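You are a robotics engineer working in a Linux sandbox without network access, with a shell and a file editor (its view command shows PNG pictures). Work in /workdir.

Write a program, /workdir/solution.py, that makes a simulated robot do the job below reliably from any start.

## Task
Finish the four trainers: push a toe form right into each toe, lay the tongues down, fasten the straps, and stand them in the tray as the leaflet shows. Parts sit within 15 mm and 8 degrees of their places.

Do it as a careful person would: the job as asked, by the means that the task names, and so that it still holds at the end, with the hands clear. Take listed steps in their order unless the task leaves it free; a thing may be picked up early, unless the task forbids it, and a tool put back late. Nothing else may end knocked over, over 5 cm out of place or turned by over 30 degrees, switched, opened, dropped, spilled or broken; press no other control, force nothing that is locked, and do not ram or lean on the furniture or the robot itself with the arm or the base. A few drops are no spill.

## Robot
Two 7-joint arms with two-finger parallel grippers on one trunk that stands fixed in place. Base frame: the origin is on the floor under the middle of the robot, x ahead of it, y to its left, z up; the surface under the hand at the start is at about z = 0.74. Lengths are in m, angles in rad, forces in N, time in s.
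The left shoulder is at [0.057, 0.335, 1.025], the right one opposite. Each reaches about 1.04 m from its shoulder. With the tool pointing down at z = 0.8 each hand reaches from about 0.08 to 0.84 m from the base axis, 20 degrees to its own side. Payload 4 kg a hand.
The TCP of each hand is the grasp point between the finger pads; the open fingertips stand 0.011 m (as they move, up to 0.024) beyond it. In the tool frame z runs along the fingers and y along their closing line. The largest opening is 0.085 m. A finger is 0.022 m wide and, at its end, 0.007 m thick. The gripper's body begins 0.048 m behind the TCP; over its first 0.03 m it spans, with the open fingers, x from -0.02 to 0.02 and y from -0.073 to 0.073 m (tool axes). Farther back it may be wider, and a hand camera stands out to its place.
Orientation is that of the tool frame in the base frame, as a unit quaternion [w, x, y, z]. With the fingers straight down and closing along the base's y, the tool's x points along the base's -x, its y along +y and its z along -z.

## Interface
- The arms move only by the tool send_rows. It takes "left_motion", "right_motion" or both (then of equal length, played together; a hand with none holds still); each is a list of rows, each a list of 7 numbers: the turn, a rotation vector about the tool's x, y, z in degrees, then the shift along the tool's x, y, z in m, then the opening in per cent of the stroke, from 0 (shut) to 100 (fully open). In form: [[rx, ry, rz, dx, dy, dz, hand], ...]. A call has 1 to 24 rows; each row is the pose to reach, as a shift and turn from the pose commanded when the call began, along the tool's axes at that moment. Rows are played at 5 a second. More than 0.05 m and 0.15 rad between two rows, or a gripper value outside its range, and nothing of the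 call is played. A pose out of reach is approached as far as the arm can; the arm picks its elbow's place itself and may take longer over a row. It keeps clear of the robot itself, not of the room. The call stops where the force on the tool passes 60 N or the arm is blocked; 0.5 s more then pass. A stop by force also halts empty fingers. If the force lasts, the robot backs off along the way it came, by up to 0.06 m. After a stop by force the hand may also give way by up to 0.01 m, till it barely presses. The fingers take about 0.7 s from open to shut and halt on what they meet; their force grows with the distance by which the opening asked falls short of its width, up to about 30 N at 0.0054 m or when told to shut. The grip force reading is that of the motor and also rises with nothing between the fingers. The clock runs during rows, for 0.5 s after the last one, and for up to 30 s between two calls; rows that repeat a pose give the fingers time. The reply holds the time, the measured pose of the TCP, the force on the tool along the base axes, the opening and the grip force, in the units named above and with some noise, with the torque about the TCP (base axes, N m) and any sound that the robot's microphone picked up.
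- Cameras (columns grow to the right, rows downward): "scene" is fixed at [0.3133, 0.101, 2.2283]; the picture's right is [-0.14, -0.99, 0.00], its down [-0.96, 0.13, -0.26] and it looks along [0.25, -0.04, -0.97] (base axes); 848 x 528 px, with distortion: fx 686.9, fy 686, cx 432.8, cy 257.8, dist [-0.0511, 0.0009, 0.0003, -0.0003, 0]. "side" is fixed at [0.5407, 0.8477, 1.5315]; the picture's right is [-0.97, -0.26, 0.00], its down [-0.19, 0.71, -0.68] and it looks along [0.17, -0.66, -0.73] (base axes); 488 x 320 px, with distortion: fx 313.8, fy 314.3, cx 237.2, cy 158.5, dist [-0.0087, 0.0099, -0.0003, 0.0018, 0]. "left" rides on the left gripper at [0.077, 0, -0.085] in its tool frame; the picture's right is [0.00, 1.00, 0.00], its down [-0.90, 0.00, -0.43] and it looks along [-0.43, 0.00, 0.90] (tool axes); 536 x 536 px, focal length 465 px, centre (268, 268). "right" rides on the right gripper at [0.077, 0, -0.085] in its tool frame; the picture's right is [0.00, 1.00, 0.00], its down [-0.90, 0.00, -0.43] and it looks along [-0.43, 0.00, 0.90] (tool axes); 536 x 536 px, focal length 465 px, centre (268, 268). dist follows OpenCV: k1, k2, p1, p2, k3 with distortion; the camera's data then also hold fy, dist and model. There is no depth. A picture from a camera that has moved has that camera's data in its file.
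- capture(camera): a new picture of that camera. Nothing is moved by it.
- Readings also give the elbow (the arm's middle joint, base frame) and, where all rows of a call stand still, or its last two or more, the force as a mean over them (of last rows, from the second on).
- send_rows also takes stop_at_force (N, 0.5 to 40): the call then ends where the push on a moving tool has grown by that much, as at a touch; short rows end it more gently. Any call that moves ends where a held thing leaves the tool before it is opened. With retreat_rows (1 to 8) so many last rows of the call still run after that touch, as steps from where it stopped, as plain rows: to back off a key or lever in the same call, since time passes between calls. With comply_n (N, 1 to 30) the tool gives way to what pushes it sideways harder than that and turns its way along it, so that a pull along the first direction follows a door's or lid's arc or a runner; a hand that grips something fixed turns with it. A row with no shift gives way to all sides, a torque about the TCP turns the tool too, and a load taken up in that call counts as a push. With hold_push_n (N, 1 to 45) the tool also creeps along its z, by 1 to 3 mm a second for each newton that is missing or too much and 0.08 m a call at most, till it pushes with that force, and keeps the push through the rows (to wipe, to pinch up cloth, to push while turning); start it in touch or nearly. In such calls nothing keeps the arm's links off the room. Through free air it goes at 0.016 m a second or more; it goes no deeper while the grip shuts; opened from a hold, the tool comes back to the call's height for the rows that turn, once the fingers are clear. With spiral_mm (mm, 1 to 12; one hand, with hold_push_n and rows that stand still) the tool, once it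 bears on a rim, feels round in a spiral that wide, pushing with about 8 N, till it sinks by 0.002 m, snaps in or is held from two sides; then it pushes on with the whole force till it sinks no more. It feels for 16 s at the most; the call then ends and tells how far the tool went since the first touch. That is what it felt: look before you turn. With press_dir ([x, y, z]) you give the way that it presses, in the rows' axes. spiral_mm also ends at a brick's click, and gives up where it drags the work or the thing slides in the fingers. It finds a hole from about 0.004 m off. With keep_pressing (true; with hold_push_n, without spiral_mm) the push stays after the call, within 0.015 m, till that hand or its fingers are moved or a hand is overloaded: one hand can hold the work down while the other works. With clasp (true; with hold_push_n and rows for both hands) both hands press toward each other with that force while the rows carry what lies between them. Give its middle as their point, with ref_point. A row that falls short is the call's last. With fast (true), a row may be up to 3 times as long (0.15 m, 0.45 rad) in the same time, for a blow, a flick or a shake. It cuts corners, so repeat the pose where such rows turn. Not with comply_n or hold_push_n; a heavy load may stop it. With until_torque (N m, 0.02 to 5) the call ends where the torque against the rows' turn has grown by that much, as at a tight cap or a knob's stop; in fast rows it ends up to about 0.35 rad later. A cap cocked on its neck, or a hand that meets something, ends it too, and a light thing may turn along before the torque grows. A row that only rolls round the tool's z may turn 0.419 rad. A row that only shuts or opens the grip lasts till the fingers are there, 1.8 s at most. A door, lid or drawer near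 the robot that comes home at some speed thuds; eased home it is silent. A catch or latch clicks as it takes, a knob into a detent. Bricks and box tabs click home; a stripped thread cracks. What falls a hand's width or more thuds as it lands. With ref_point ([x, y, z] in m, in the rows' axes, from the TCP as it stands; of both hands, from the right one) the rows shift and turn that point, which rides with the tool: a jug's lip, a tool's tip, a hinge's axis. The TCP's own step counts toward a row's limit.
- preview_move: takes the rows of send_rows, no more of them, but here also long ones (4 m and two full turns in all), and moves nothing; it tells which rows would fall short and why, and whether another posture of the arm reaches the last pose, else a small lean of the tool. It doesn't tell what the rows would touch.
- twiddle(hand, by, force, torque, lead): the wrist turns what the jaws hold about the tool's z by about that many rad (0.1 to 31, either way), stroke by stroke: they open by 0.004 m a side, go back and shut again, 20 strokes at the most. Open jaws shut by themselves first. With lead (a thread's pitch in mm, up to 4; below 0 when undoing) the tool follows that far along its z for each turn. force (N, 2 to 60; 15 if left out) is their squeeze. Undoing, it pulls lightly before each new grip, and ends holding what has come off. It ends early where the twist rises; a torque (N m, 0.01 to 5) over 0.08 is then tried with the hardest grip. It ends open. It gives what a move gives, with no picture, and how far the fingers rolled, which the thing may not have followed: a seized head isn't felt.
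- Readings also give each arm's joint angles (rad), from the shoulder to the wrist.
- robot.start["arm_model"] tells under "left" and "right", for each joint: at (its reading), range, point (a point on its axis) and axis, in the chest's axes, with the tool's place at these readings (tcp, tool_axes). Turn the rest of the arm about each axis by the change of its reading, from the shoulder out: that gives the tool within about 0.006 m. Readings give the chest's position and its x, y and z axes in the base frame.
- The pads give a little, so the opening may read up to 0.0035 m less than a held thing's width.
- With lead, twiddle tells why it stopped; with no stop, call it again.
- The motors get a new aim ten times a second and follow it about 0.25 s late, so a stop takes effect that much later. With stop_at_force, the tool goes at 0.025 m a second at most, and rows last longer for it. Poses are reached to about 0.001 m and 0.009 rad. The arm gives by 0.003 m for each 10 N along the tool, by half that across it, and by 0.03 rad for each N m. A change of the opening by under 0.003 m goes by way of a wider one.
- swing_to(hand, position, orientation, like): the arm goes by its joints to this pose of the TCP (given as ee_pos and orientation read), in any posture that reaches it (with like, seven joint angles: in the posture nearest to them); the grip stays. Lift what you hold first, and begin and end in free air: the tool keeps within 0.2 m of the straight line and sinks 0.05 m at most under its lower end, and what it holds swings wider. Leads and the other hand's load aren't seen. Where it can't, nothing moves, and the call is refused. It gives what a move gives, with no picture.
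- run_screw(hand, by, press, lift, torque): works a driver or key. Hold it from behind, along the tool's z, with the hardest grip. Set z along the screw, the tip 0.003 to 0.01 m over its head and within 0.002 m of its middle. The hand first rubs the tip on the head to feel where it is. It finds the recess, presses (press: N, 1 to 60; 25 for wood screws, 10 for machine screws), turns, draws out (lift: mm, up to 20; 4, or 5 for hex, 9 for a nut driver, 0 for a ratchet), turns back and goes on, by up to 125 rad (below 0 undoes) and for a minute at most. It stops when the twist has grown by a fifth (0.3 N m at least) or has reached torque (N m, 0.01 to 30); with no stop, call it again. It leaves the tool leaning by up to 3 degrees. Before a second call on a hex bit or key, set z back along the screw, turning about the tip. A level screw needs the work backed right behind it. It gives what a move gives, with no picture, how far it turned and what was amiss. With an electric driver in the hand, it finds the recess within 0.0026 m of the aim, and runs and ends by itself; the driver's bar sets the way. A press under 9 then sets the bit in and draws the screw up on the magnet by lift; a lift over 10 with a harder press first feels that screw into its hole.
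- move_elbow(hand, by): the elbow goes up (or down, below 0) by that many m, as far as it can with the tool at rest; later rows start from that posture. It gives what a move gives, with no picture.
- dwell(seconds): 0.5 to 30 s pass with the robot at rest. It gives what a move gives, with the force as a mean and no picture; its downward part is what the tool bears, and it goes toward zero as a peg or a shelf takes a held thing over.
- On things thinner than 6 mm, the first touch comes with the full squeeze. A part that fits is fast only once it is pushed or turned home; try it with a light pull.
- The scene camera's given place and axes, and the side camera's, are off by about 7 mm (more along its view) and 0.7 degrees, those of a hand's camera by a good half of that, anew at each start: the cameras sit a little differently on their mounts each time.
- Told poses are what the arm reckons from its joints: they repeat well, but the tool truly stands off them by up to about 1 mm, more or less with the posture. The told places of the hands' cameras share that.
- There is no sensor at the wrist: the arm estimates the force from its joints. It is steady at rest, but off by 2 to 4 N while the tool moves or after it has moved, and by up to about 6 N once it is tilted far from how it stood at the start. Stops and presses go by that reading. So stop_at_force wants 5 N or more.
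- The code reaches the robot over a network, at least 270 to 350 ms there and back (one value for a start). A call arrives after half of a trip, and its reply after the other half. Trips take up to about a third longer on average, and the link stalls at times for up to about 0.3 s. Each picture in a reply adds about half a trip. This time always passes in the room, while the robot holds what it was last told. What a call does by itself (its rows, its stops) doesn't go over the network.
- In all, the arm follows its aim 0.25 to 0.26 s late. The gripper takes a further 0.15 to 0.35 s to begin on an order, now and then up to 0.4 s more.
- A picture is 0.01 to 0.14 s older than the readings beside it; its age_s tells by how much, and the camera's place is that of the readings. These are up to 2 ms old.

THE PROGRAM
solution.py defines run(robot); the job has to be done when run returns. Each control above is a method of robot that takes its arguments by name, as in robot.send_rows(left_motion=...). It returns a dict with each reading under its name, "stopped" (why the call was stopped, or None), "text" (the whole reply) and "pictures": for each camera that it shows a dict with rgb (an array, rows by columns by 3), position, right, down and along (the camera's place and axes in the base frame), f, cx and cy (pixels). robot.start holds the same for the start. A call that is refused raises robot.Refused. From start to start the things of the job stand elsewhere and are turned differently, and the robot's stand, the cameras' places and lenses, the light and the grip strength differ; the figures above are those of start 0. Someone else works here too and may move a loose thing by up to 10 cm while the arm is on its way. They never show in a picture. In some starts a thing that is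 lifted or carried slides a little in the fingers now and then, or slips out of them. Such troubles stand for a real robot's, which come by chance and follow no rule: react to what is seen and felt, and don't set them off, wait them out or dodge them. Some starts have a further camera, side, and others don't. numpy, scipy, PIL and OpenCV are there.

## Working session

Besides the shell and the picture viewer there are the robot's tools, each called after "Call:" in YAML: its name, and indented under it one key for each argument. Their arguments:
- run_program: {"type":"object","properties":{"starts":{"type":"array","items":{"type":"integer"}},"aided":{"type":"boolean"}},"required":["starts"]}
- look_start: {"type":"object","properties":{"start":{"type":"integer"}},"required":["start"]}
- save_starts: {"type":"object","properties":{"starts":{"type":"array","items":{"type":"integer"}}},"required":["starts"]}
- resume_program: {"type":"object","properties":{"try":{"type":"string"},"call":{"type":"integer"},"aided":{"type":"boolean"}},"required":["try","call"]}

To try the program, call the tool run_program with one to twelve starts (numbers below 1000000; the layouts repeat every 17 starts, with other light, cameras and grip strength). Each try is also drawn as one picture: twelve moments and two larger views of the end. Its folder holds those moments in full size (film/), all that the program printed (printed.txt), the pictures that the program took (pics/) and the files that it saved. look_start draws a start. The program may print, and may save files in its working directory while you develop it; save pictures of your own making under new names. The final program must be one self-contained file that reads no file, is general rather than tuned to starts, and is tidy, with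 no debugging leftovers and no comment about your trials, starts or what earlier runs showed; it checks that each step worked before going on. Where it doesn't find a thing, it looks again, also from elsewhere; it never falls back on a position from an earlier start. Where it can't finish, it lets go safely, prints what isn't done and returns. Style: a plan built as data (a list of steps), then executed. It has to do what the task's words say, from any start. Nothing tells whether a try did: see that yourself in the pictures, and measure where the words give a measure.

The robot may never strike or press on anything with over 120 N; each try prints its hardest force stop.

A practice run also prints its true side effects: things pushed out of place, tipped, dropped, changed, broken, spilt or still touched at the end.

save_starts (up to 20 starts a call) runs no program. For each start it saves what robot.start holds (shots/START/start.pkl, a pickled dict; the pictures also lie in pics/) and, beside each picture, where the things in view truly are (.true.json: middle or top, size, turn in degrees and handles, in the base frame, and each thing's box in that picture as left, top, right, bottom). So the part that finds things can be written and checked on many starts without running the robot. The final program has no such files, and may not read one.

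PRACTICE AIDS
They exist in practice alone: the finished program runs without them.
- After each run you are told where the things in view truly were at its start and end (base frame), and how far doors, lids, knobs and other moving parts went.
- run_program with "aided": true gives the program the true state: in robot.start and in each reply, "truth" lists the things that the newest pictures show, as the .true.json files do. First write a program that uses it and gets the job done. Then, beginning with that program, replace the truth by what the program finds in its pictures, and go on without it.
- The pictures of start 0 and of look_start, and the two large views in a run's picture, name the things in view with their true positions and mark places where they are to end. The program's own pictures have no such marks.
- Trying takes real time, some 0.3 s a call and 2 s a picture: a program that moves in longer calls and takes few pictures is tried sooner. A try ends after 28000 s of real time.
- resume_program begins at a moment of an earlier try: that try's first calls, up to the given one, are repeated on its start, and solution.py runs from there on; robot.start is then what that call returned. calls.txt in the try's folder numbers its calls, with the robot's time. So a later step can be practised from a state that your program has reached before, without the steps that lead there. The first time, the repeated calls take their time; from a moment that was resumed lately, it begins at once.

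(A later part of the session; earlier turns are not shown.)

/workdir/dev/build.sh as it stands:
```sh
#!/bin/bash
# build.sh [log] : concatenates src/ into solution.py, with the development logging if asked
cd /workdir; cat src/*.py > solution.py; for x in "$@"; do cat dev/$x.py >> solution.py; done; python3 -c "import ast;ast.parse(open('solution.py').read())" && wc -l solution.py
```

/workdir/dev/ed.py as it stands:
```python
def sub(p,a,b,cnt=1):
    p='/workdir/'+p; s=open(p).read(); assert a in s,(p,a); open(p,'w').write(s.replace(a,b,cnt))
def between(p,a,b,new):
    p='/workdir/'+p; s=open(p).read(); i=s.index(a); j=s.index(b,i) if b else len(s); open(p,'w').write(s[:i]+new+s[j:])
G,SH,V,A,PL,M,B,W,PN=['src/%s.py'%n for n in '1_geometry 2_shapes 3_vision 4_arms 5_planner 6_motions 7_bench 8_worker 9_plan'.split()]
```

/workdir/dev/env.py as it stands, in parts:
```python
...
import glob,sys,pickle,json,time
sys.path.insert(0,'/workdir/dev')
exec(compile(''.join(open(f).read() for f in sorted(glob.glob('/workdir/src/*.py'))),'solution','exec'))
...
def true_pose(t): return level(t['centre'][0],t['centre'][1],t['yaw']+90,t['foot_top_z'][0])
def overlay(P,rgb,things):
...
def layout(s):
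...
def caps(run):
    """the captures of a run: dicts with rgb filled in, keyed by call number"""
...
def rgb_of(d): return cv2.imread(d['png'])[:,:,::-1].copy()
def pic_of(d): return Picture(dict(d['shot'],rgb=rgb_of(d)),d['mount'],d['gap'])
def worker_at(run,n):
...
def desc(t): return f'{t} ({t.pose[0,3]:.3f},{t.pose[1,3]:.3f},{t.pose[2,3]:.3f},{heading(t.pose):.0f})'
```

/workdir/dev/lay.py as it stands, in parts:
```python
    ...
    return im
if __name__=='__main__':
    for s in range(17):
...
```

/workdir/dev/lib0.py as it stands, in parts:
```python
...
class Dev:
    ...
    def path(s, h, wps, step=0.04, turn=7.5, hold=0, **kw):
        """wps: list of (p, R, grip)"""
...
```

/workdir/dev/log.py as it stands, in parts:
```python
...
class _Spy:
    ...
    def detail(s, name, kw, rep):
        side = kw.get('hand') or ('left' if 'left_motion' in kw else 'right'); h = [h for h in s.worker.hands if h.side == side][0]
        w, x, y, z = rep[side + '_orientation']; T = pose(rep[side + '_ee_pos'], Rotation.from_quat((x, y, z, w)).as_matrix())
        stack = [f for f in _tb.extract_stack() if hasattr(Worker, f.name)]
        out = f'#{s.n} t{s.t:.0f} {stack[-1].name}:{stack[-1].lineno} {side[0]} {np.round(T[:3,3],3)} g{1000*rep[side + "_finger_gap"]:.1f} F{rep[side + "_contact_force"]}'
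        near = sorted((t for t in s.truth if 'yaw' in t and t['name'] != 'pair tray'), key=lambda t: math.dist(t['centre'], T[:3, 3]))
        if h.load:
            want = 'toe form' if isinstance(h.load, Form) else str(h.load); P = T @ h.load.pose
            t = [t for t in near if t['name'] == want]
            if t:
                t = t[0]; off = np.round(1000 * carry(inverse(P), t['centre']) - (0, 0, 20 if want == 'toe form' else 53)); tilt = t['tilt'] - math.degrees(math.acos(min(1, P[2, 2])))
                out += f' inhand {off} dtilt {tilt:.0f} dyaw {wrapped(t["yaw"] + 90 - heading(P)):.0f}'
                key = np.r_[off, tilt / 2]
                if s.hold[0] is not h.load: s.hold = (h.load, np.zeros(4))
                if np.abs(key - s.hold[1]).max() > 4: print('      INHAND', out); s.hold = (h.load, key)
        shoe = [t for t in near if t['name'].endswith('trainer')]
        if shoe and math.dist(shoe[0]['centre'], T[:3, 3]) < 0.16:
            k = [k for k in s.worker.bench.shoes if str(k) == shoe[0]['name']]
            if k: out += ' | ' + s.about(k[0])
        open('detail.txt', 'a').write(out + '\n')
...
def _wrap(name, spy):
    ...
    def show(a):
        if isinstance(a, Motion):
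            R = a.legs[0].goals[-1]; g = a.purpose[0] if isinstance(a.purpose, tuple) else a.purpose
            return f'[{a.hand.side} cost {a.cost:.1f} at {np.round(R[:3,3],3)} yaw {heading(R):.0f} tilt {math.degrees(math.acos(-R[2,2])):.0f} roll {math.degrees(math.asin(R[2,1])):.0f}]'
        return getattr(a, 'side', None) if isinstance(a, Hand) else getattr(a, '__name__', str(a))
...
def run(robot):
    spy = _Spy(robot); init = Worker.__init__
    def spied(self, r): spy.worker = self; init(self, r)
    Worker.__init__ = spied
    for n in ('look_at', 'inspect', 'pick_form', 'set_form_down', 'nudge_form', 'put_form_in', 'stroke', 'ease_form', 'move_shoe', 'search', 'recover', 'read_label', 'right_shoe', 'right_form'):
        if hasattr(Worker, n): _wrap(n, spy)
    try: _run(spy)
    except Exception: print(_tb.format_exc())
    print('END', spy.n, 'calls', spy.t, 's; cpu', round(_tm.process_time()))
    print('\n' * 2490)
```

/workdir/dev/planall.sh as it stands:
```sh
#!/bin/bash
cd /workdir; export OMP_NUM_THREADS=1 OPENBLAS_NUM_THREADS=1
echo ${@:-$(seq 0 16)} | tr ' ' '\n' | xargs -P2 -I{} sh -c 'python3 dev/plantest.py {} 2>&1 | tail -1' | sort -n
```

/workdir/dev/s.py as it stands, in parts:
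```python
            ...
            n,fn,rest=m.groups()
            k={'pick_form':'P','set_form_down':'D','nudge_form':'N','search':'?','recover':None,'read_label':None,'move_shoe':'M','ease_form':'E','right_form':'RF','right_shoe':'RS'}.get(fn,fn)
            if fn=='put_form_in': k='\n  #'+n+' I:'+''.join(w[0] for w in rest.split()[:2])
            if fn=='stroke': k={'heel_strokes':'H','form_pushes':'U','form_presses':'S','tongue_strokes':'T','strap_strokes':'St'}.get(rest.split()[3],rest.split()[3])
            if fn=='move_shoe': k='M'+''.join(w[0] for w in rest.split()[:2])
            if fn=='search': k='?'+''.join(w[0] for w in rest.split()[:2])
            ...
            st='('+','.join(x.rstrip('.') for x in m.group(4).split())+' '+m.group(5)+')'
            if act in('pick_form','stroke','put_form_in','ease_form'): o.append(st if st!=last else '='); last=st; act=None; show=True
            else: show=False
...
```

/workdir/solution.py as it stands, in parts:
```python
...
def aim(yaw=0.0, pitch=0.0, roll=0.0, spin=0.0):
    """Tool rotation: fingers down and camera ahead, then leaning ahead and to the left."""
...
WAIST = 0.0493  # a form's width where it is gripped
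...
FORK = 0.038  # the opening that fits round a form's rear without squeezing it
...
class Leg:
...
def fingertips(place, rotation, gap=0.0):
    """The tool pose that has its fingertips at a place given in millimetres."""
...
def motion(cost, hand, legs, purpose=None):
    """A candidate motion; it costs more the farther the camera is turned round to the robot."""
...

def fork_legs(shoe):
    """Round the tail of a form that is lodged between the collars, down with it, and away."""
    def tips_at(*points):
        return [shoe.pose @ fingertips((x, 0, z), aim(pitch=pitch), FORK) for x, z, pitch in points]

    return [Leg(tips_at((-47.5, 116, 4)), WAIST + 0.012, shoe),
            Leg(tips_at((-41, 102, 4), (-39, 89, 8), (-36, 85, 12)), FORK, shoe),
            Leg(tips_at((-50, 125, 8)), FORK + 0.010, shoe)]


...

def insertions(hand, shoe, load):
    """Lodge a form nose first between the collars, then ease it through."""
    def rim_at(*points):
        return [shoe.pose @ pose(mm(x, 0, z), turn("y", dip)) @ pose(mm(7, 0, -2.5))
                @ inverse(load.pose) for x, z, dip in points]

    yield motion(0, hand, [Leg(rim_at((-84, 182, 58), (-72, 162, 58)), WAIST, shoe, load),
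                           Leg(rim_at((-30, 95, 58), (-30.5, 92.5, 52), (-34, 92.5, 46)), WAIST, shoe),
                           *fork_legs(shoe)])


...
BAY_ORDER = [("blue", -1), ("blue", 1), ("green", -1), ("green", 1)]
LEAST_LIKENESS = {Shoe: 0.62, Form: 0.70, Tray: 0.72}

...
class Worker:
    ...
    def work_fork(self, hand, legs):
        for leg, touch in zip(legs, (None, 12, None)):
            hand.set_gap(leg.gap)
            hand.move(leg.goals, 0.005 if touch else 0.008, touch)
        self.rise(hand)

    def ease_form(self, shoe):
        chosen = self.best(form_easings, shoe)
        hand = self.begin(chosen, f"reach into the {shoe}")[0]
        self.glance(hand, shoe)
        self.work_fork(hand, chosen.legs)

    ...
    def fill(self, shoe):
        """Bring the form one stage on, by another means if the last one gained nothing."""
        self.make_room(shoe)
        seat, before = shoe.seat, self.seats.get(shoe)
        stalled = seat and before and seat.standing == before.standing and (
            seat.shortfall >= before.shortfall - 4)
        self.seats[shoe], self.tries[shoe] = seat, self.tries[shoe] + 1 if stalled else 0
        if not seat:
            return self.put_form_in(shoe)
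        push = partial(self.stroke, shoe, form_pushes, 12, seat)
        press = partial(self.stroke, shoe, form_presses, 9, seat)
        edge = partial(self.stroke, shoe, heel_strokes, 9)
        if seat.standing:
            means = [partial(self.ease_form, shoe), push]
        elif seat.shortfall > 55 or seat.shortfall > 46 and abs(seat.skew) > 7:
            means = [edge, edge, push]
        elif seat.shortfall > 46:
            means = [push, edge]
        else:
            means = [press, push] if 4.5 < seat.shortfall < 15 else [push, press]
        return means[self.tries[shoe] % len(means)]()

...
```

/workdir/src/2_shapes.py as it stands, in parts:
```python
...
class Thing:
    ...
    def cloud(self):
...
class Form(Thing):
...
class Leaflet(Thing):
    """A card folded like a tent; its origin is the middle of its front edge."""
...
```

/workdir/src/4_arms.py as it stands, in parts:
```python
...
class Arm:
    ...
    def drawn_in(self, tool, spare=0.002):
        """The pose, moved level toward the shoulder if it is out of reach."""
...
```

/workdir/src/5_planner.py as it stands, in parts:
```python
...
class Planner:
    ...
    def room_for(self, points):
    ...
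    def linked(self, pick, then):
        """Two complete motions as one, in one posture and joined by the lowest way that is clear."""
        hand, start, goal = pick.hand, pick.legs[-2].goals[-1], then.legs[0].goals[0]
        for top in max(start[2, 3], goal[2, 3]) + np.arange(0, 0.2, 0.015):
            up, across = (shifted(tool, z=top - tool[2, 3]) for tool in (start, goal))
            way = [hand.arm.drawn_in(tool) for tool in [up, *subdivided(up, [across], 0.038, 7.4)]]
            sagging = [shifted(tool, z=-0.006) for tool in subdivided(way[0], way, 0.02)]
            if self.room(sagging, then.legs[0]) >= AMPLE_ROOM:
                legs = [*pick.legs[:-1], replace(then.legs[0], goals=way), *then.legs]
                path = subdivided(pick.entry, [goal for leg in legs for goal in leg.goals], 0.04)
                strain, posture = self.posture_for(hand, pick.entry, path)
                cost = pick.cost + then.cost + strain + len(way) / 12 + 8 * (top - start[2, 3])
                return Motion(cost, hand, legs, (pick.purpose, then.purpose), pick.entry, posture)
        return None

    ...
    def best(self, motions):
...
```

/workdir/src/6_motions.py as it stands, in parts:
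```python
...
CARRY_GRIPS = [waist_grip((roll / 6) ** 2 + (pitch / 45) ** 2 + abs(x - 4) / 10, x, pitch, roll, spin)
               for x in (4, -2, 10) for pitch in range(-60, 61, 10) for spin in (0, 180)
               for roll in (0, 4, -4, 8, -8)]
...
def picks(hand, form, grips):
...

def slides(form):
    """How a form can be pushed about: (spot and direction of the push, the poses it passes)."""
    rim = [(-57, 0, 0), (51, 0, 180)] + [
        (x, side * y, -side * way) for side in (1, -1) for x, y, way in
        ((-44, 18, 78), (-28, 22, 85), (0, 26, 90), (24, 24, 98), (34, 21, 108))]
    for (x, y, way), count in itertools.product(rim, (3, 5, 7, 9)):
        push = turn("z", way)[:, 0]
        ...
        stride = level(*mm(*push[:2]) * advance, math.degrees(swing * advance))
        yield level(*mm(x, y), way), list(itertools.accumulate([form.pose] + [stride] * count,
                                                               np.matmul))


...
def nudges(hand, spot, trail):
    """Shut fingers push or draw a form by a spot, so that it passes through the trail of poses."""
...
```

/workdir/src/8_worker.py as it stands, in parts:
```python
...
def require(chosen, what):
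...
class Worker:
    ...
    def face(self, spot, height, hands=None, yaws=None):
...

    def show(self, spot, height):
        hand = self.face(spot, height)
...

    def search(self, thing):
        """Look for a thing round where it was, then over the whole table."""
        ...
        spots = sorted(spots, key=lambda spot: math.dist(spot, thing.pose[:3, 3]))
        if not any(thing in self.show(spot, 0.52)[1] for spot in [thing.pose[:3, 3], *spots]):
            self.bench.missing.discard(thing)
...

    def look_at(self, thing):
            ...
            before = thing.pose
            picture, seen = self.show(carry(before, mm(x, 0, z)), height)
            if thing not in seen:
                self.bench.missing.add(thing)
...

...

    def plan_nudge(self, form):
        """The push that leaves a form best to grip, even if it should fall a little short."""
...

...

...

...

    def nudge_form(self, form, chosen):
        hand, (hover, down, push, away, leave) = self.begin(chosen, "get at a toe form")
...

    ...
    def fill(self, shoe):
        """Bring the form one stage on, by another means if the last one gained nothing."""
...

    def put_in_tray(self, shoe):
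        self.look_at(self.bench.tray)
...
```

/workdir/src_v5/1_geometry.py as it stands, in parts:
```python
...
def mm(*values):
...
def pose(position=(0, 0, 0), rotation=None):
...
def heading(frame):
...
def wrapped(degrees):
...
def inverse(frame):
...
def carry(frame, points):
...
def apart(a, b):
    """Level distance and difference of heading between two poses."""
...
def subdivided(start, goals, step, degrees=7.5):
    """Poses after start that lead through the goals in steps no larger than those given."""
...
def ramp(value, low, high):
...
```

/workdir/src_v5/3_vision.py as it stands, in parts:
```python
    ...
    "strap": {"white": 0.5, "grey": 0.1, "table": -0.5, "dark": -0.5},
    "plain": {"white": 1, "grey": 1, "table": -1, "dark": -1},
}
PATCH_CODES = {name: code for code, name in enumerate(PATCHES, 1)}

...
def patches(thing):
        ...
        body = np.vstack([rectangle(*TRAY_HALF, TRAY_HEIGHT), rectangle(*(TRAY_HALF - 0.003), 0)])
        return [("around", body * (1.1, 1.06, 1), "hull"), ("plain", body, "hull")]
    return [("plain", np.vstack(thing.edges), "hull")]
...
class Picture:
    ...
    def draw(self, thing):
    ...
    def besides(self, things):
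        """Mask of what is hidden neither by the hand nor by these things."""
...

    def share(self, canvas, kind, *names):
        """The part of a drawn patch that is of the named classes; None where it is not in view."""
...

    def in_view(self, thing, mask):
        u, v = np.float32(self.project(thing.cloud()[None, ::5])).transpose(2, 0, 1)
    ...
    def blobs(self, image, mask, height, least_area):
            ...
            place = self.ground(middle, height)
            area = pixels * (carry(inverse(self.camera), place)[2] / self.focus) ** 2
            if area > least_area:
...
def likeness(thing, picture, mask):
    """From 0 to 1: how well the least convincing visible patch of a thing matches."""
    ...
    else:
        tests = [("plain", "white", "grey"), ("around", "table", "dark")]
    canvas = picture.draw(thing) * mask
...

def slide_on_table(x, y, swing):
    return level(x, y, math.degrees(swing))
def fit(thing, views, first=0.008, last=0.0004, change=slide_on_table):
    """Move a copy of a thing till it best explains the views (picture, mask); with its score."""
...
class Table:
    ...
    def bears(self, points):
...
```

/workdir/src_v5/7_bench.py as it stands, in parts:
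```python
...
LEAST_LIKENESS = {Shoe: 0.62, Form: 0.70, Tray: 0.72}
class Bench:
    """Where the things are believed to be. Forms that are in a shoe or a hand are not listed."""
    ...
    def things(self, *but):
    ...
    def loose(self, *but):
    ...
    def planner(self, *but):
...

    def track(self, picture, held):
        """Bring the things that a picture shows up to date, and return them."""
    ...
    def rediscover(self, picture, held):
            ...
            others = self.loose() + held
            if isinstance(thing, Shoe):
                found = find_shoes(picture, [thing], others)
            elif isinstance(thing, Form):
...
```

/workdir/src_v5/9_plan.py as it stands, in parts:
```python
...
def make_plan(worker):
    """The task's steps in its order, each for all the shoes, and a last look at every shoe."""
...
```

```bash
cd /workdir && cat > /tmp/e.py <<'E'
import sys; sys.path.insert(0,'/workdir/dev')
from ed import *
sub(PL,'''            way = [hand.arm.drawn_in(tool) for tool in [up, *subdivided(up, [across], 0.038, 7.4)]]
''','''            way = list(map(hand.arm.drawn_in, subdivided(up, [up, up, across, across], 0.038, 7.4)))
''')
sub(M,'''def slides(form):
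    """How a form can be pushed about: (spot and direction of the push, the poses it passes)."""''','''def slides(start):
    """How a form can be pushed about: (spot and direction of the push, the poses it passes)."""''')
sub(M,'''list(itertools.accumulate([form.pose] + [stride] * count,
                                                               np.matmul))''','''list(itertools.accumulate([start] + [stride] * count, np.matmul))''')
between(W,'''    def plan_nudge''','''    def nudge_form''','''    def plan_nudge(self, planner, form):
        """The first of the fewest and surest pushes that leave a form where it can be gripped."""
        hand = min(self.hands, key=lambda hand: math.dist(hand.arm.shoulder, form.pose[:3, 3]))
        wrists = np.array([carry(grip.tool, (0, 0, -hand.arm.wrist)) for grip in CARRY_GRIPS])
        queue, reached, numbers = [], set(), itertools.count()

        def branch(start, spent, first):
            for spot, trail in slides(start):
                stretch = np.linalg.norm(carry(trail[-1], wrists) - hand.arm.shoulder, axis=1).min()
                outlook = 3 + 100 * max(0, stretch + 0.05 - hand.arm.reach)
                heapq.heappush(queue, (spent + outlook, next(numbers), first, (spent, spot, trail)))

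        branch(form.pose, 0, None)
        while queue and len(reached) < 150:
            *_, first, slide = heapq.heappop(queue)
            if not slide:
                return first
            spent, spot, trail = slide
            cell = (*np.round(trail[-1][:2, 3] / 0.015), round(heading(trail[-1]) / 12))
            swept = np.vstack([carry(frame, Form.surface * 0.9) for frame in trail[1:]])
            if (cell in reached or planner.room_for(swept) < 0.001 or not self.bench.table.bears(swept)
                    or not (push := planner.best(nudges(hand, spot, trail)))):
                continue
            reached.add(cell)
            spent, first = spent + push.cost / 2, first or push
            grips = list(itertools.takewhile(bool, (
                planner.best(picks(hand, Form(frame), CARRY_GRIPS)) for frame in trail[:-3:-1])))
            if grips:
                outlook = sum(grip.cost for grip in grips) / 3 + 4 * (2 - len(grips))
                heapq.heappush(queue, (spent + outlook, next(numbers), first, None))
            branch(trail[-1], spent + 1, first)
        return next((first for *_, first, slide in sorted(queue) if not slide), None)

''')
E
python3 /tmp/e.py
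cat > dev/plantest.py <<'E'
import sys; sys.path.insert(0,'/workdir/dev')
from env import *
c=lambda m: ' - ' if m is None else f'{m.hand.side[0]}{m.cost:.1f}'
def fake(W,o):
    B=W.bench; W.look_at=lambda t:None
    rows=lambda m:len(subdivided(m.legs[2].goals[-1],m.legs[3].goals+m.legs[4].goals,0.04))
    h=lambda m:round(1000*(m.legs[3].goals[0][2,3]-m.legs[1].goals[0][2,3]))
    def ins(f,s,m): o.append('I'+c(m)+f'[{rows(m)}r h{h(m)}]'); B.forms.remove(f)
    def down(f,m): o.append('D'+c(m)+f'[g{m.purpose[0].cost:.1f} {rows(m)}r h{h(m)}]'); B.forms.remove(f); B.forms.append(Form(m.purpose[1]))
    def nudge(f,m):
        require(m,'nudge'); o.append('N'+c(m)+f'({wrapped(heading(m.purpose)-heading(f.pose)):.0f},{(m.purpose-f.pose)[0,3]*1000:+.0f},{(m.purpose-f.pose)[1,3]*1000:+.0f})'); f.pose=m.purpose
    def mv(sh,m): o.append('M'+c(m)+f'[{m.purpose[0].width*1000:.0f},{apart(sh.pose,m.purpose[1])[0]*1000:.0f},h{(m.legs[3].goals[0][2,3]-m.legs[1].goals[0][2,3])*1000:.0f}]'); sh.pose=m.purpose[1]
    W.insert_form,W.move_form,W.nudge_form,W.move_shoe=ins,down,nudge,mv
if __name__=='__main__':
  for a in sys.argv[1:]:
    if '@' in a:
        W,B,d=worker_at('028_start'+a.split('@')[0],int(a.split('@')[1])); shoes=B.shoes
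    else:
        s=int(a); R,shoes,forms,tray,table=layout(s); W=Worker(R); B=W.bench; B.table,B.shoes,B.forms,B.tray=table,shoes,forms,tray
        B.leaflet=Leaflet(pickle.load(open('/workdir/dev/leaflets.pkl','rb'))[s]); B.leaflet.pose[0,3]=max(B.leaflet.pose[0,3],0.915)
    o=[]; t0=time.process_time(); fake(W,o)
    plan=make_plan(W)
    for st in plan[4-len(B.forms):4]:
      try: W.fill(st.shoe); o.append('|')
      except Setback as e: o.append('FAIL '+str(e)+str([desc(f) for f in B.forms]))
    print(a,' '.join(o),f'{time.process_time()-t0:.0f}s',flush=True)
E
time dev/planall.sh $(seq 0 16)
```

```text
0 Dl4.9[g0.6 22r h45] Il5.2[26r h218] | Il3.0[18r h191] | Nr0.4(-21,-14,+5) Dr3.3[g1.0 11r h45] Ir3.3[20r h233] | Nr0.6(50,+27,+21) Dr13.9[g0.8 23r h195] Dl0.9[g0.0 25r h70] Ir3.1[20r h218] | 31s
1 Ml0.1[73,40,h8] Dl4.1[g1.2 24r h180] Il3.2[20r h143] | Ml0.1[73,20,h8] Nl0.7(36,-22,-12) Il6.4[20r h208] | Ir3.5[19r h193] | Nr2.0(-36,-22,+11) Dr2.5[g1.0 10r h60] Ir3.2[21r h203] | 22s
2 Dl0.7[g0.4 21r h120] Il3.3[21r h218] | Nl0.4(36,-23,-10) Dl1.0[g0.2 12r h45] Il3.2[21r h233] | Ir2.7[19r h208] | Nr0.5(64,+34,+27) Dr13.2[g0.8 13r h45] Dl2.1[g0.0 23r h40] Ir4.6[23r h203] | 32s
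3 Dl14.8[g1.2 24r h195] Dl1.5[g0.0 29r h85] Il3.1[19r h188] | Nl0.5(36,-20,-15) Il2.8[19r h193] | Dr5.5[g1.2 26r h180] Ir3.4[20r h233] | Nr0.7(-21,-14,+5) Ir3.9[22r h191] | 26s
4 Ml0.2[73,20,h8] Dl4.0[g1.7 21r h105] Il4.0[24r h218] | Nl1.1(36,-23,-10) Dl4.7[g1.0 18r h90] Il4.0[20r h233] | Nr1.4(-36,-22,+13) Dr0.1[g0.4 13r h75] Ir3.7[20r h233] | Nr1.2(0,-15,+26) Dr17.0[g2.2 23r h195] Dr4.1[g0.0 25r h100] Ir5.1[19r h218] | 44s
5 Il3.0[18r h208] | Nl1.0(-36,+23,-11) Dl19.9[g3.0 14r h45] Dl1.8[g0.0 21r h40] Il3.7[18r h218] | Nr3.6(64,+35,+26) Dr14.2[g0.8 18r h180] Dl1.4[g0.0 23r h40] Ir3.8[21r h233] | Nr1.5(64,-43,-6) Ir3.3[19r h193] | 24s
6 Ml0.1[73,25,h8] Nl2.5(50,-29,-19) Dl2.1[g0.9 18r h120] Il4.1[20r h203] | Nl0.6(21,-14,-5) Nl1.1(0,+24,-66) Nl0.9(21,-12,-10) Il3.8[19r h208] | Ir6.3[17r h206] | Nr1.9(-50,-26,+23) Dr0.3[g0.8 16r h90] Ir3.0[19r h203] | 20s
7 Il4.2[18r h208] | Nl2.9(-50,+29,-19) Dl13.6[g0.8 18r h135] Dr2.3[g0.0 21r h40] Il4.3[19r h218] | Ir5.1[17r h208] | Nr0.8(21,+11,+10) Dr14.4[g0.8 22r h195] Dl0.8[g0.0 23r h40] Ir2.8[19r h143] | 29s
8 Dl13.1[g0.4 22r h165] Dl1.4[g0.0 23r h40] Il3.3[22r h188] | Nl1.6(59,-55,-26) Il4.3[19r h208] | Ir2.9[19r h193] | Nr1.3(-21,-14,+5) Nr2.8(0,-28,-64) Ir7.2[19r h191] | 13s
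9 Dl13.2[g0.8 24r h195] Dl1.9[g0.0 23r h70] Il4.1[22r h203] | Nl0.4(36,-23,-10) Il4.4[20r h191] | Nr0.5(50,+27,+21) Dl13.4[g1.2 13r h45] Dl0.5[g0.0 21r h40] Ir3.2[20r h233] | Nr0.8(36,+23,+10) Dr13.9[g0.4 25r h195] Dl1.0[g0.0 23r h40] Ir3.1[22r h203] | 48s
10 Ml0.4[73,25,h8] Dl13.6[g0.8 23r h195] Dl2.8[g0.0 29r h70] Il4.3[23r h218] | Nl0.6(36,-22,-12) Il5.7[20r h208] | Dr14.2[g0.8 22r h195] Dl1.7[g0.0 23r h40] Ir4.1[21r h233] | Nr0.6(-36,-23,+10) Ir6.2[19r h193] | 27s
11 Dl3.0[g1.8 15r h45] Il3.0[20r h203] | Nl0.7(50,-29,-19) Il5.0[19r h191] | Nr0.4(36,+19,+16) Dr12.7[g0.4 14r h45] Dl0.4[g0.0 21r h40] Ir3.1[21r h233] | Nr0.6(36,-23,-11) Ir3.0[20r h208] | 28s
12 Dl4.6[g0.4 25r h60] Il4.5[23r h218] | Nl0.6(21,-14,-5) Il3.2[22r h193] | Nr1.3(50,-27,-21) Ir3.6[18r h208] | Mr3.5[8,60,h0] Nr0.5(36,-23,-9) Dr-0.1[g0.2 16r h105] Ir3.1[17r h203] | 21s
13 Dl13.3[g0.4 22r h195] Dl3.1[g0.4 27r h40] Il4.6[23r h218] | Nl2.7(-50,+28,-20) Dl13.6[g0.8 17r h120] Dl3.4[g0.0 27r h40] Il4.5[19r h233] | Dr14.4[g0.8 21r h195] Dl2.3[g0.0 23r h55] Ir4.0[20r h233] | Nr0.6(50,-34,-5) Ir6.0[21r h191] | 40s
14 Dl6.5[g1.8 16r h75] Il3.5[20r h203] | Nl0.9(21,+6,+14) Dl14.9[g1.2 25r h135] Dl0.9[g0.0 23r h40] Il3.2[19r h233] | Nr1.6(-29,+36,-15) Ir3.1[21r h193] | Mr0.5[73,30,h8] Nr1.1(50,+32,+13) Dr14.1[g0.8 22r h195] Dr0.8[g0.0 23r h40] Ir3.1[19r h218] | 50s
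15 Dl3.4[g0.4 24r h60] Il2.9[19r h143] | Dl13.3[g0.8 25r h195] Dl1.9[g0.0 27r h55] Il3.2[20r h233] | Ir2.8[18r h193] | Mr0.1[73,30,h8] Ir2.8[19r h208] | 25s
16 Dl11.5[g4.2 27r h150] Il5.2[26r h218] | Nl2.1(-33,-27,+22) Dl12.2[g0.4 14r h90] Dl2.4[g0.0 27r h40] Il3.5[19r h233] | Nr4.1(-41,+39,-38) Ir4.5[18r h208] | Nr4.0(-33,-8,+34) Dr14.3[g0.8 24r h195] Dr1.3[g0.0 23r h40] Ir3.5[19r h203] | 36s
real	4m34.869s
user	8m41.080s
sys	0m3.237s
```

```bash
cd /workdir && time dev/planall.sh 120@100 120@248 120@272 125@147 125@159 125@512 127@272 127@284
```

```text
120@100 Ml0.1[73,20,h8] Dl0.5[g0.8 11r h45] Il3.7[20r h233] | Ir3.6[19r h193] | Nr2.7(-36,-22,+12) Dr2.6[g1.0 10r h60] Ir3.2[21r h203] | 17s
120@248 Nr2.6(0,-1,-90) Nr0.6(64,+33,+28) Dr14.4[g0.8 21r h195] Dr1.2[g0.0 23r h40] Ir3.2[17r h143] | 12s
120@272 FAIL found no way to nudge['form (0.869,-0.107,0.740,67)'] 2s
125@147 Nl2.5(-36,+23,-9) Dl20.6[g2.6 13r h45] Dl2.6[g0.5 21r h40] Il3.5[18r h218] | Ir7.0[17r h206] | Nr1.9(-50,-26,+23) Dr0.4[g0.8 16r h90] Ir3.0[19r h203] | 24s
125@159 Dl20.0[g3.2 13r h45] Dl2.6[g0.5 21r h40] Il3.5[18r h218] | Ir7.0[17r h206] | Nr1.9(-50,-26,+23) Dr0.4[g0.8 16r h90] Ir3.0[19r h203] | 24s
125@512 FAIL found no way to nudge['form (0.887,0.260,0.740,-115)'] 0s
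127@272 Nr1.4(-21,-14,+5) Nr5.4(-20,+14,-16) Ir3.3[18r h193] | 1s
127@284 Nr2.8(0,-28,-64) Dr3.5[g1.5 14r h90] Ir3.4[20r h203] | 6s
real	0m48.043s
user	1m29.215s
sys	0m0.731s
```

```bash
cd /workdir && cat > /tmp/a.py <<'E'
import sys; sys.path.insert(0,'/workdir/dev')
from env import *
ims=[]
for run,n in (('028_start120',272),('028_start125',512)):
    W,B,d=worker_at(run,n); f=B.forms[0]; pl=B.planner(f)
    hand=min(W.hands,key=lambda h:math.dist(h.arm.shoulder,f.pose[:3,3]))
    print(desc(f),desc(B.tray),desc(B.leaflet),pl.room_for(f.cloud()))
    for spot,trail in slides(f.pose):
        swept=np.vstack([carry(fr,Form.surface*0.9) for fr in trail[1:]]); r=pl.room_for(swept)
        if len(trail) in (4,8): print(spot[:2,3],len(trail),round(r*1000,1),len(list(nudges(hand,spot,trail))),bool(pl.best(nudges(hand,spot,trail))),end=' | ')
    print()
    ims.append(overlay(pic_of(d),rgb_of(d),B.things()))
cv2.imwrite('/workdir/v/show.png',np.hstack(ims))
E
python3 /tmp/a.py
```

```text
form (0.869,-0.107,0.740,67) tray (0.702,0.095,0.740,0) leaflet (0.970,0.064,0.740,2) 0.0007693307458675209
[-0.057  0.   ] 4 6.2 36 False | [-0.057  0.   ] 8 6.2 32 False | [0.051 0.   ] 4 -1.1 10 True | [0.051 0.   ] 8 -1.3 10 False | [-0.044  0.018] 4 10.0 36 False | [-0.044  0.018] 8 10.0 28 False | [-0.028  0.022] 4 11.6 36 False | [-0.028  0.022] 8 11.6 27 False | [0.    0.026] 4 12.0 16 False | [0.    0.026] 8 6.0 13 False | [0.024 0.024] 4 9.5 14 False | [0.024 0.024] 8 9.5 12 False | [0.034 0.021] 4 8.0 13 False | [0.034 0.021] 8 6.2 11 False | [-0.044 -0.018] 4 -1.6 30 False | [-0.044 -0.018] 8 -1.8 30 False | [-0.028 -0.022] 4 -1.8 29 True | [-0.028 -0.022] 8 -2.3 29 False | [ 0.    -0.026] 4 -2.1 11 False | [ 0.    -0.026] 8 -2.2 11 False | [ 0.024 -0.024] 4 -1.9 10 True | [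 0.024 -0.024] 8 -1.9 10 False | [ 0.034 -0.021] 4 -2.2 10 True | [ 0.034 -0.021] 8 -2.3 10 False | 
form (0.887,0.260,0.740,-115) tray (0.710,0.089,0.740,-1) leaflet (0.954,0.091,0.740,4) 0.004613327311190535
[-0.057  0.   ] 4 -1.2 26 True | [-0.057  0.   ] 8 -2.3 26 True | [0.051 0.   ] 4 3.5 18 False | [0.051 0.   ] 8 -0.4 16 False | [-0.044  0.018] 4 0.7 21 True | [-0.044  0.018] 8 -2.5 21 False | [-0.028  0.022] 4 -0.7 22 True | [-0.028  0.022] 8 -1.6 22 False | [0.    0.026] 4 -1.5 12 True | [0.    0.026] 8 -2.0 12 False | [0.024 0.024] 4 -1.3 13 True | [0.024 0.024] 8 -1.8 13 False | [0.034 0.021] 4 -1.9 14 True | [0.034 0.021] 8 -2.3 14 False | [-0.044 -0.018] 4 -1.6 29 True | [-0.044 -0.018] 8 -2.3 22 False | [-0.028 -0.022] 4 -1.2 31 True | [-0.028 -0.022] 8 -2.5 24 True | [ 0.    -0.026] 4 -0.9 18 False | [ 0.    -0.026] 8 -2.8 13 False | [ 0.024 -0.024] 4 -0.1 18 False | [ 0.024 -0.024] 8 -1.9 13 False | [ 0.034 -0.021] 4 2.7 18 False | [ 0.034 -0.021] 8 -2.2 13 False | 
```

View /workdir/v/show.png

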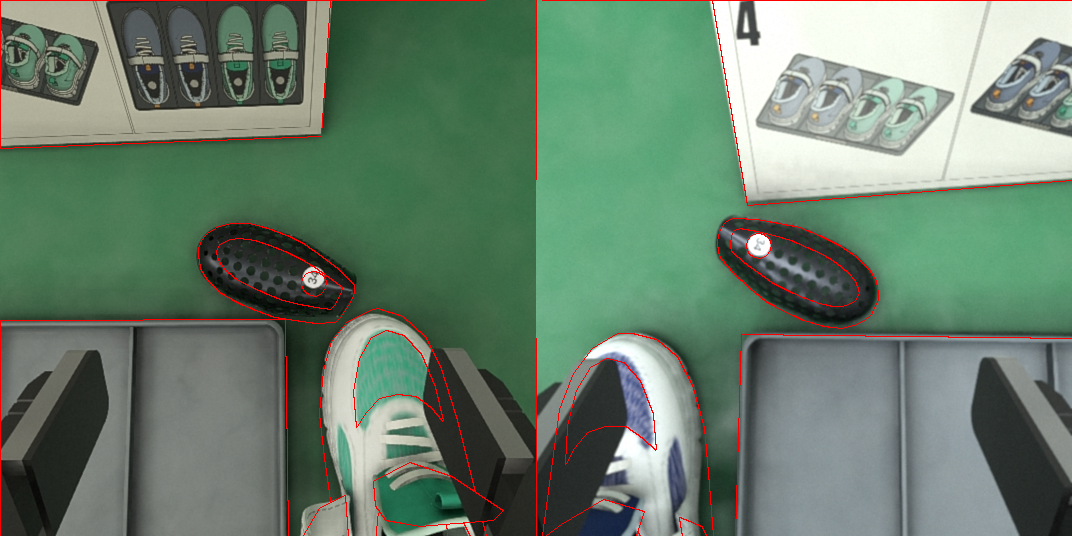

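```bash
cd /workdir && cat > /tmp/e.py <<'E'
import sys; sys.path.insert(0,'/workdir/dev')
from ed import *
between(W,'''        branch(form.pose, 0, None)''','''    def nudge_form''','''        def hindrance(trail):
            """Only a short push may brush the form against its neighbours."""
            swept = np.vstack([carry(frame, Form.surface * 0.9) for frame in trail[1:]])
            if not self.bench.table.bears(swept):
                return math.inf
            room = planner.room_for(swept)
            return ramp(room, 0.008, 0.001) if room > 0.001 else 5 if len(trail) <= 4 else math.inf

        branch(form.pose, 0, None)
        while queue and len(reached) < 150:
            *_, first, slide = heapq.heappop(queue)
            if not slide:
                return first
            spent, spot, trail = slide
            cell = (*np.round(trail[-1][:2, 3] / 0.015), round(heading(trail[-1]) / 12))
            if (cell in reached or math.isinf(spent := spent + hindrance(trail))
                    or not (push := planner.best(nudges(hand, spot, trail)))):
                continue
            spent, reached[cell] = spent + push.cost / 2, first or push
            grips = list(itertools.takewhile(bool, (
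                planner.best(picks(hand, Form(frame), CARRY_GRIPS)) for frame in trail[:-3:-1])))
            if grips:
                outlook = sum(grip.cost for grip in grips) / 3 + 4 * (2 - len(grips))
                heapq.heappush(queue, (spent + outlook, next(numbers), reached[cell], None))
            branch(trail[-1], spent + 1, reached[cell])
        firsts = [first for *_, first, slide in sorted(queue) if not slide]
        return next(iter(firsts or reached.values()), None)

''')
sub(W,"queue, reached, numbers = [], set(), itertools.count()","queue, reached, numbers = [], {}, itertools.count()")
E
python3 /tmp/e.py;  time dev/planall.sh 120@272 125@512; cat dev/t_inspect.py dev/t_glance.py dev/errs.py
```

```text
120@272 Nr3.5(-20,-17,+12) Nr1.6(17,-21,+11) Dr0.8[g0.4 14r h105] Ir3.5[21r h218] | 10s
125@512 Nl1.3(-21,+11,-11) Dl13.8[g0.8 15r h60] Dl1.5[g0.0 27r h70] Ir3.2[19r h218] | 12s
import sys; sys.path.insert(0,'/workdir/dev')
from env import *
seen=set(); rows=[]
for run in sys.argv[1:]:
    for n,d in caps(run).items():
        if not d['tag'].startswith('look_at<inspect') or d['load']: continue
        cam=tool_of(d['shot'])@d['mount']
        things=[globals()[k](**v) for k,v in d['things']]
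        loose=[t for t in things if isinstance(t,(Shoe,Form))]
        aimed=cam[:3,3]+cam[:3,2]*0.34
        th=min((t for t in loose if isinstance(t,Shoe)),key=lambda t:math.dist(t.pose[:2,3],aimed[:2]))
        name=str(th); T=[t for t in d['truth'] if t['name']==name]
        if not T or T[0]['tilt']>10: continue
        TP=true_pose(T[0]); ts=[round(k['now']) for part in('tongue','strap') for k in d['truth'] if k['name']==name[:-7]+part]
        if not ts or ts[0]<30: continue
        f=[(*(carry(inverse(TP),f['centre'])*1000).round().astype(int).tolist(),f['tilt']) for f in d['truth'] if f['name']=='toe form' and math.dist(f['centre'],T[0]['centre'])<0.075]
        key=(run,name,tuple((round(x[0]/5),round(x[3]/8)) for x in f))
        if key in seen: continue
        seen.add(key); P=pic_of(d)
        th.pose=TP; th=fit(th,[(P,P.besides([t for t in loose if t is not th]))],0.004)[1]
        DBG=-1,-1; s=form_seat(P,th)
        kind='empty' if not f else 'steep' if f[0][3]>60 else 'up' if f[0][3]>30 else 'pitched' if f[0][2]>46 else 'flat' if f[0][0]<46 else 'seated'
        front = P.sample(P.bright, carry(th.pose, lattice(range(-30, 12), range(-9, 10), 50)))[0]
        rows.append((kind,*DBG,np.std(front - cv2.GaussianBlur(front, (0, 0), 4)),run[9:],n,f,s))
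for kind in ('empty','steep','up','pitched','flat','seated'):
    R=[r for r in rows if r[0]==kind]; A=np.array([r[1:4] for r in R])
    if not R: continue
    print(kind,len(R),*[np.percentile(A[:,i],(0,10,50,90,100)).round(3) for i in range(3)])
    bad=[r for r in R for s in [r[-1]] if (kind=='empty')!=(s is None) or s and s.standing!=(kind in('up','steep')) or s and not s.standing and s.shortfall>99]
    for r in bad[:4]: print('   BAD of',len(bad),np.round(r[1:4],3),*r[4:])
print([(r[6][0][0],int(r[7].shortfall)) for r in rows if r[0] in('seated','flat') and r[7] and r[7].shortfall<15])
import sys; sys.path.insert(0,'/workdir/dev')
from env import *
ims=[]; tot=0
for run in sys.argv[1:]:
    last=None
    for n,d in caps(run).items():
        if not d['tag'].startswith('glance'): continue
        P=pic_of(d); things=[globals()[k](**v) for k,v in d['things']]
        loose=[t for t in things if isinstance(t,(Shoe,Form))]
        kind=Form if ('pick_form' in d['tag'].split('<')[1] or 'nudge' in d['tag']) else Shoe
        th=min((t for t in loose if isinstance(t,kind)),key=lambda t:math.dist(t.pose[:2,3],P.tool[:2,3]))
        held=[Form(P.tool@d['load'][1]['pose'])] if d['load'] else []
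        mask=P.besides([t for t in loose if t is not th]+held); tot+=1
        iv=P.in_view(th,mask); s0=P.score(th,mask); s1,f=fit(th,[(P,mask)],0.004,0.001); di,an=apart(f.pose,th.pose); L=likeness(th,P,mask)
        T=[t for t in d['truth'] if t['name']==('toe form' if kind is Form else str(th))]
        e=min((apart(true_pose(t),th.pose) for t in T),default=(-1,-1))
        if iv>0.15 and (di>0.006 or an>5 or L<0.5):
            c=P.draw(th)*mask
            print(f"{run[9:]} {n:3d} {d['tag'].split('<')[1][:9]:9s} {d['tag'].split('<')[2][:6]:6s} iv{iv:.2f} L{L:.2f} d{di*1000:.0f},{an:.0f} true err {e[0]*1000:.0f},{e[1]:.0f} score {s0:.0f}>{s1:.0f}",{k:int((c==v).sum()) for k,v in PATCH_CODES.items() if k in('blue','green','black') and (c==v).any()})
            if last is None or n-last>12:
                ims.append(cv2.resize(overlay(P,rgb_of(d),[th]),(268,268),interpolation=cv2.INTER_AREA)); cv2.putText(ims[-1],run[9:]+' '+str(n),(5,20),0,0.7,(0,0,255),2)
            last=n
print(tot)
ims=ims[:20]; ims+=[np.zeros_like(ims[0])]*(-len(ims)%5)
cv2.imwrite('/workdir/v/show.png',np.vstack([np.hstack(ims[i:i+5]) for i in range(0,len(ims),5)]))
"""errs.py RUN : median pose errors of the looks, by side"""
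import sys,re,glob,numpy as np
for d in sorted(glob.glob(f'/workdir/runs/{sys.argv[1]}_start*')):
    E={}
    for l in open(d+'/printed.txt'):
        m=re.match(r'  #\d+ saw (\w+).*? \(([-.\d]+),([-.\d]+),[-\d]+\) err\(([-.\d]+),([-.\d]+),([-.\d]+)\)',l)
        if m:
            k=m.group(1); y=float(m.group(3)); key=('L' if y>0.2 else 'R' if y<-0.1 else 'M')+{'form':'f','tray':'t'}.get(k,'s')
            E.setdefault(key,[]).append([float(v) for v in m.groups()[3:]])
    print(d.split('start')[1],' '.join(f'{k}(%.1f,%.1f,%.1f)'%tuple(np.median(E[k],0)) for k in ('Ls','Lf','Rs','Rf','Mt') if k in E))
real	0m12.191s
user	0m22.238s
sys	0m0.158s
```

```bash
cd /workdir && cat > /tmp/e.py <<'E'
import sys; sys.path.insert(0,'/workdir/dev')
from ed import *
sub(V,'''    "plain": {"white": 1, "grey": 1, "table": -1, "dark": -1},
''','''    "plain": {"white": 1, "grey": 1, "table": -1, "dark": -1},
    "shaded": {"white": 1, "grey": 1, "table": -1, "dark": -0.2},
''')
sub(V,'''"hull"), ("plain", body, "hull")]''','''"hull"), ("shaded", body, "hull")]''')
between(V,'''    def share(self''','''    def in_view''','''    def pixel_area(self, place):
        return (carry(inverse(self.camera), place)[2] / self.focus) ** 2

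''')
sub(V,'''area = pixels * (carry(inverse(self.camera), place)[2] / self.focus) ** 2''','''area = pixels * self.pixel_area(place)''')
between(V,'''        tests = [("plain", "white", "grey")''','''def slide_on_table''','''        tests = [("shaded", "white", "grey", "dark"), ("around", "table", "dark")]
    canvas, shares = picture.draw(thing) * mask, []
    for kind, *names in tests:
        patch = canvas == PATCH_CODES[kind]
        if patch.sum() * picture.pixel_area(thing.pose[:3, 3]) > 0.0008:
            shares.append(sum(picture.classes[name][patch].mean() for name in names))
    return min(shares, default=0.0)


''')
between(B,'''    def track(self''','''            if isinstance(thing, Shoe):
                found''','''    def track(self, picture, subject):
        """Return the things that a picture shows; its subject and what has moved get new poses."""
        seen = []
        for thing in (*self.loose(), self.tray):
            mask, is_tray = picture.besides(self.loose(thing)), thing is self.tray
            if picture.in_view(thing, mask | is_tray) < (0.88 if is_tray else 0.6):
                continue
            fitted = fit(thing, [(picture, mask)], 0.032 if is_tray else 0.004)[1]
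            if likeness(fitted, picture, mask) < LEAST_LIKENESS[type(thing)]:
                self.missing.add(thing)
                continue
            distance, angle = apart(fitted.pose, thing.pose)
            if thing is subject or distance > 0.007 or angle > 5:
                thing.pose = fitted.pose
            self.missing.discard(thing)
            seen.append(thing)
        return seen + self.rediscover(picture)

    def rediscover(self, picture):
        seen = []
        for thing in filter(self.missing.__contains__, (*self.shoes, *self.forms, self.tray)):
            others = self.loose()
''')
between(W,'''    def show(self''','''    def search''','''    def show(self, thing, spot, height):
        """A picture of a spot, with the poses brought up to date; None if the thing is not in it."""
        picture = self.face(spot, height).picture()
        return picture if thing in self.bench.track(picture, thing) else None

''')
sub(W,"any(thing in self.show(spot, 0.52)[1] for","any(self.show(thing, spot, 0.55) for")
sub(W,'''            picture, seen = self.show(carry(before, mm(x, 0, z)), height)
            if thing not in seen:''','''            picture = self.show(thing, carry(before, mm(x, 0, z)), height)
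            if not picture:''')
E
python3 /tmp/e.py
cat > dev/t_track.py <<'E'
import sys; sys.path.insert(0,'/workdir/dev')
from env import *
ims=[]
for run in sys.argv[1:]:
    E=[]; tot=0; iv=[]
    for k,(n,d) in enumerate(caps(run).items()):
        if not d['tag'].startswith(('look_at','search')) or d['load']: continue
        if 'put_in_tray' not in d['tag'] and k%3: continue
        P=pic_of(d); B=Bench(); T={t['name']:t for t in d['truth']}; tot+=1
        for kk,v in d['things']:
            t=globals()[kk](**v)
            if kk=='Shoe':
                if str(t) in T: t.pose=true_pose(T[str(t)])
                B.shoes.append(t)
            elif kk=='Tray':
                B.tray=t
                if 'pair tray' in T: t.pose=true_pose(T['pair tray'])
        B.forms=[Form(true_pose(t)) for t in d['truth'] if t['name']=='toe form' and t['centre'][2]<0.77 and t['tilt']<10]
        before={t:t.pose for t in B.things()}; B.rediscover=lambda p:[]
        seen=B.track(P,B.tray)
        if d['tag'].startswith('look_at<put_in'): iv.append((round(P.in_view(B.tray,P.free|True),2),round(float(likeness(B.tray,P,P.besides(B.loose()))),2)))
        if B.tray in seen: E.append(np.round(np.array(apart(B.tray.pose,before[B.tray]))*(1000,1),1).tolist())
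        bad=[('miss',str(t),round(float(likeness(t,P,P.besides(B.loose(t)))),2)) for t in B.missing]+[('moved',str(t),np.round(apart(t.pose,before[t]),3)) for t in B.loose() if t.pose is not before[t]]
        if bad:
            print('  ',run[9:],n,d['tag'][:20],bad); ims.append(cv2.resize(overlay(P,rgb_of(d),list(before)),(320,320),interpolation=cv2.INTER_AREA)); cv2.putText(ims[-1],run[9:]+' '+str(n),(5,20),0,0.7,(0,0,255),2)
    print(run,tot,'tray max',np.max(E,0),'n',len(E),'iv',iv[:8])
ims=ims[::max(1,len(ims)//15)][:15]
if ims:
    ims+=[np.zeros_like(ims[0])]*(-len(ims)%5)
    cv2.imwrite('/workdir/v/show.png',np.vstack([np.hstack(ims[i:i+5]) for i in range(0,len(ims),5)]))
E
time python3 dev/t_track.py 028_start120 028_start123 028_start124 028_start126 028_start127
```

```text
028_start120 87 tray max [2.6 0.6] n 17 iv [(1.0, 0.94), (1.0, 0.94), (1.0, 0.95), (1.0, 0.97), (1.0, 0.97), (1.0, 0.96), (1.0, 0.97), (1.0, 0.97)]
   123 452 look_at<inspect<carr [('miss', 'green right trainer', 0.59)]
   123 465 look_at<inspect<carr [('miss', 'green right trainer', 0.59)]Traceback (most recent call last):
  File "/workdir/dev/t_track.py", line 20, in <module>
    seen=B.track(P,B.tray)
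  File "solution", line 1384, in track
  File "solution", line 509, in in_view
AttributeError: 'NoneType' object has no attribute 'cloud'

real	0m25.492s
user	0m25.423s
sys	0m0.188s
```

```bash
cd /workdir && sed -i 's/^        before={t:t.pose/        B.tray=tray=B.tray or tray\n        before={t:t.pose/' dev/t_track.py && time python3 dev/t_track.py 028_start123 028_start124 028_start126 028_start127 028_start102 2>&1 | cut -c1-170
```

```text
   123 452 look_at<inspect<carr [('miss', 'green right trainer', 0.59)]
   123 465 look_at<inspect<carr [('miss', 'green right trainer', 0.59)]
028_start123 46 tray max [2.1 0.6] n 7 iv [(1.0, 0.95), (1.0, 0.95), (1.0, 0.93), (1.0, 0.95)]
028_start124 38 tray max [1.7 0.5] n 16 iv [(1.0, 0.94), (1.0, 0.94), (1.0, 0.93), (1.0, 0.98), (1.0, 0.98), (1.0, 0.97), (1.0, 0.98), (1.0, 0.97)]
028_start126 57 tray max [5.4 0.5] n 15 iv [(1.0, 0.94), (1.0, 0.92), (1.0, 0.94), (1.0, 0.92), (1.0, 0.94), (1.0, 0.93), (1.0, 0.93), (1.0, 0.94)]
028_start127 35 tray max [2.2 0.6] n 15 iv [(1.0, 0.96), (1.0, 0.96), (1.0, 0.97), (1.0, 0.95), (1.0, 0.96), (1.0, 0.96), (1.0, 0.95), (1.0, 0.96)]
028_start102 27 tray max [1.4 0.3] n 10 iv [(1.0, 0.97), (1.0, 0.96), (1.0, 0.96), (1.0, 0.97), (1.0, 0.97), (1.0, 0.97), (1.0, 0.96), (1.0, 0.96)]
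real	0m50.173s
user	0m49.972s
sys	0m0.255s
```

View /workdir/v/show.png

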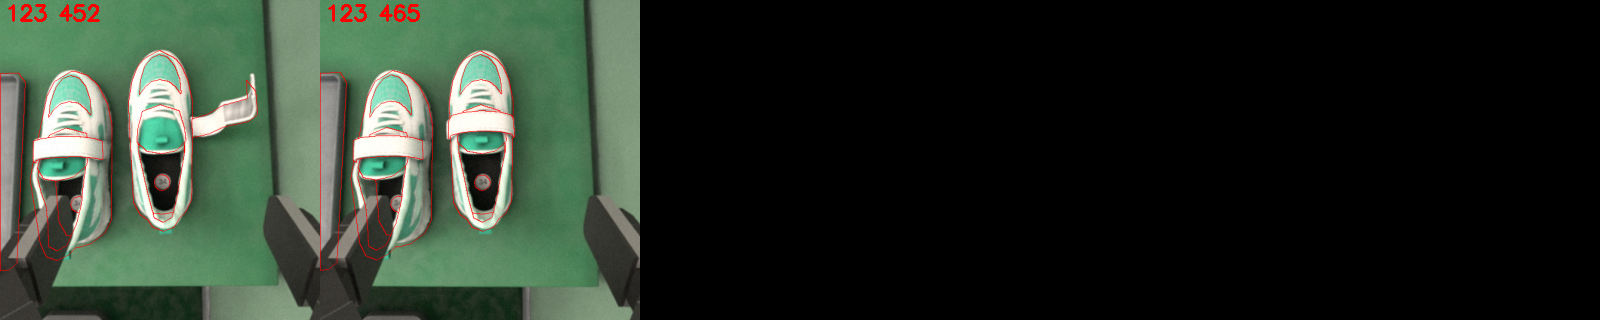

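```bash
cd /workdir && cat > /tmp/e.py <<'E'
import sys; sys.path.insert(0,'/workdir/dev')
from ed import *
sub(B,"Shoe: 0.62","Shoe: 0.57")
between(M,'''def fork_legs''','''def insertions''','''def fork_leg(shoe, gap, *points):
    return Leg([shoe.pose @ fingertips((x, 0, z), aim(pitch=pitch), FORK) for x, z, pitch in points],
               gap, shoe)


def fork_legs(shoe):
    """Round the tail of a form that is lodged between the collars, down with it, and away."""
    return [fork_leg(shoe, WAIST + 0.013, (-47.5, 116, 4)),
            fork_leg(shoe, FORK, (-41, 102, 4), (-39, 89, 8), (-36, 85, 12)),
            fork_leg(shoe, FORK + 0.010, (-50, 125, 8))]


def form_easings(hand, shoe):
    yield motion(0, hand, fork_legs(shoe))


def form_tippings(hand, shoe):
    """Pinch the tail of a form that stands bolt upright in a shoe and tip it back."""
    yield motion(0, hand, [fork_leg(shoe, 0.046, (2, 160, 0), (2, 122, 0)),
                           fork_leg(shoe, 0.022, (-20, 119, 0), (-45, 108, 0)),
                           fork_leg(shoe, 0.050, (-52, 135, 0))])


''')
sub(W,"zip(legs, (None, 12, None))","zip(legs, (12, 12, None))")
sub(W,'''    def ease_form(self, shoe):
        chosen = self.best(form_easings, shoe)''','''    def ease_form(self, shoe, family):
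        chosen = self.best(family, shoe)''')
sub(W,"means = [partial(self.ease_form, shoe), push]","means = [partial(self.ease_form, shoe, family)\n                     for family in (form_easings, form_tippings, form_easings)] + [push]")
sub('dev/log.py',"'pick_form', 'set_form_down',","'move_form', 'insert_form', 'put_back',")
sub('dev/log.py','''            return f'[{a.hand.side} cost''','''            pred = f' -> ({g[0,3]:.3f},{g[1,3]:.3f},{heading(g):.0f})' if isinstance(g, np.ndarray) else ''
            return pred + f'[{a.hand.side} cost''')
sub('dev/s.py',"{'pick_form':'P',","{'insert_form':'P','move_form':'D','put_back':'back','pick_form':'P',")
sub('dev/s.py',"act in('pick_form',","act in('pick_form','insert_form',")
sub('dev/s.py',"            if fn=='move_shoe'","            if 'form_tippings' in rest: k='Tip'\n            if fn=='move_shoe'")
E
python3 /tmp/e.py; dev/build.sh log; python3 -m pyflakes solution.py 2>/dev/null | head
```

```text
2066 solution.py
```

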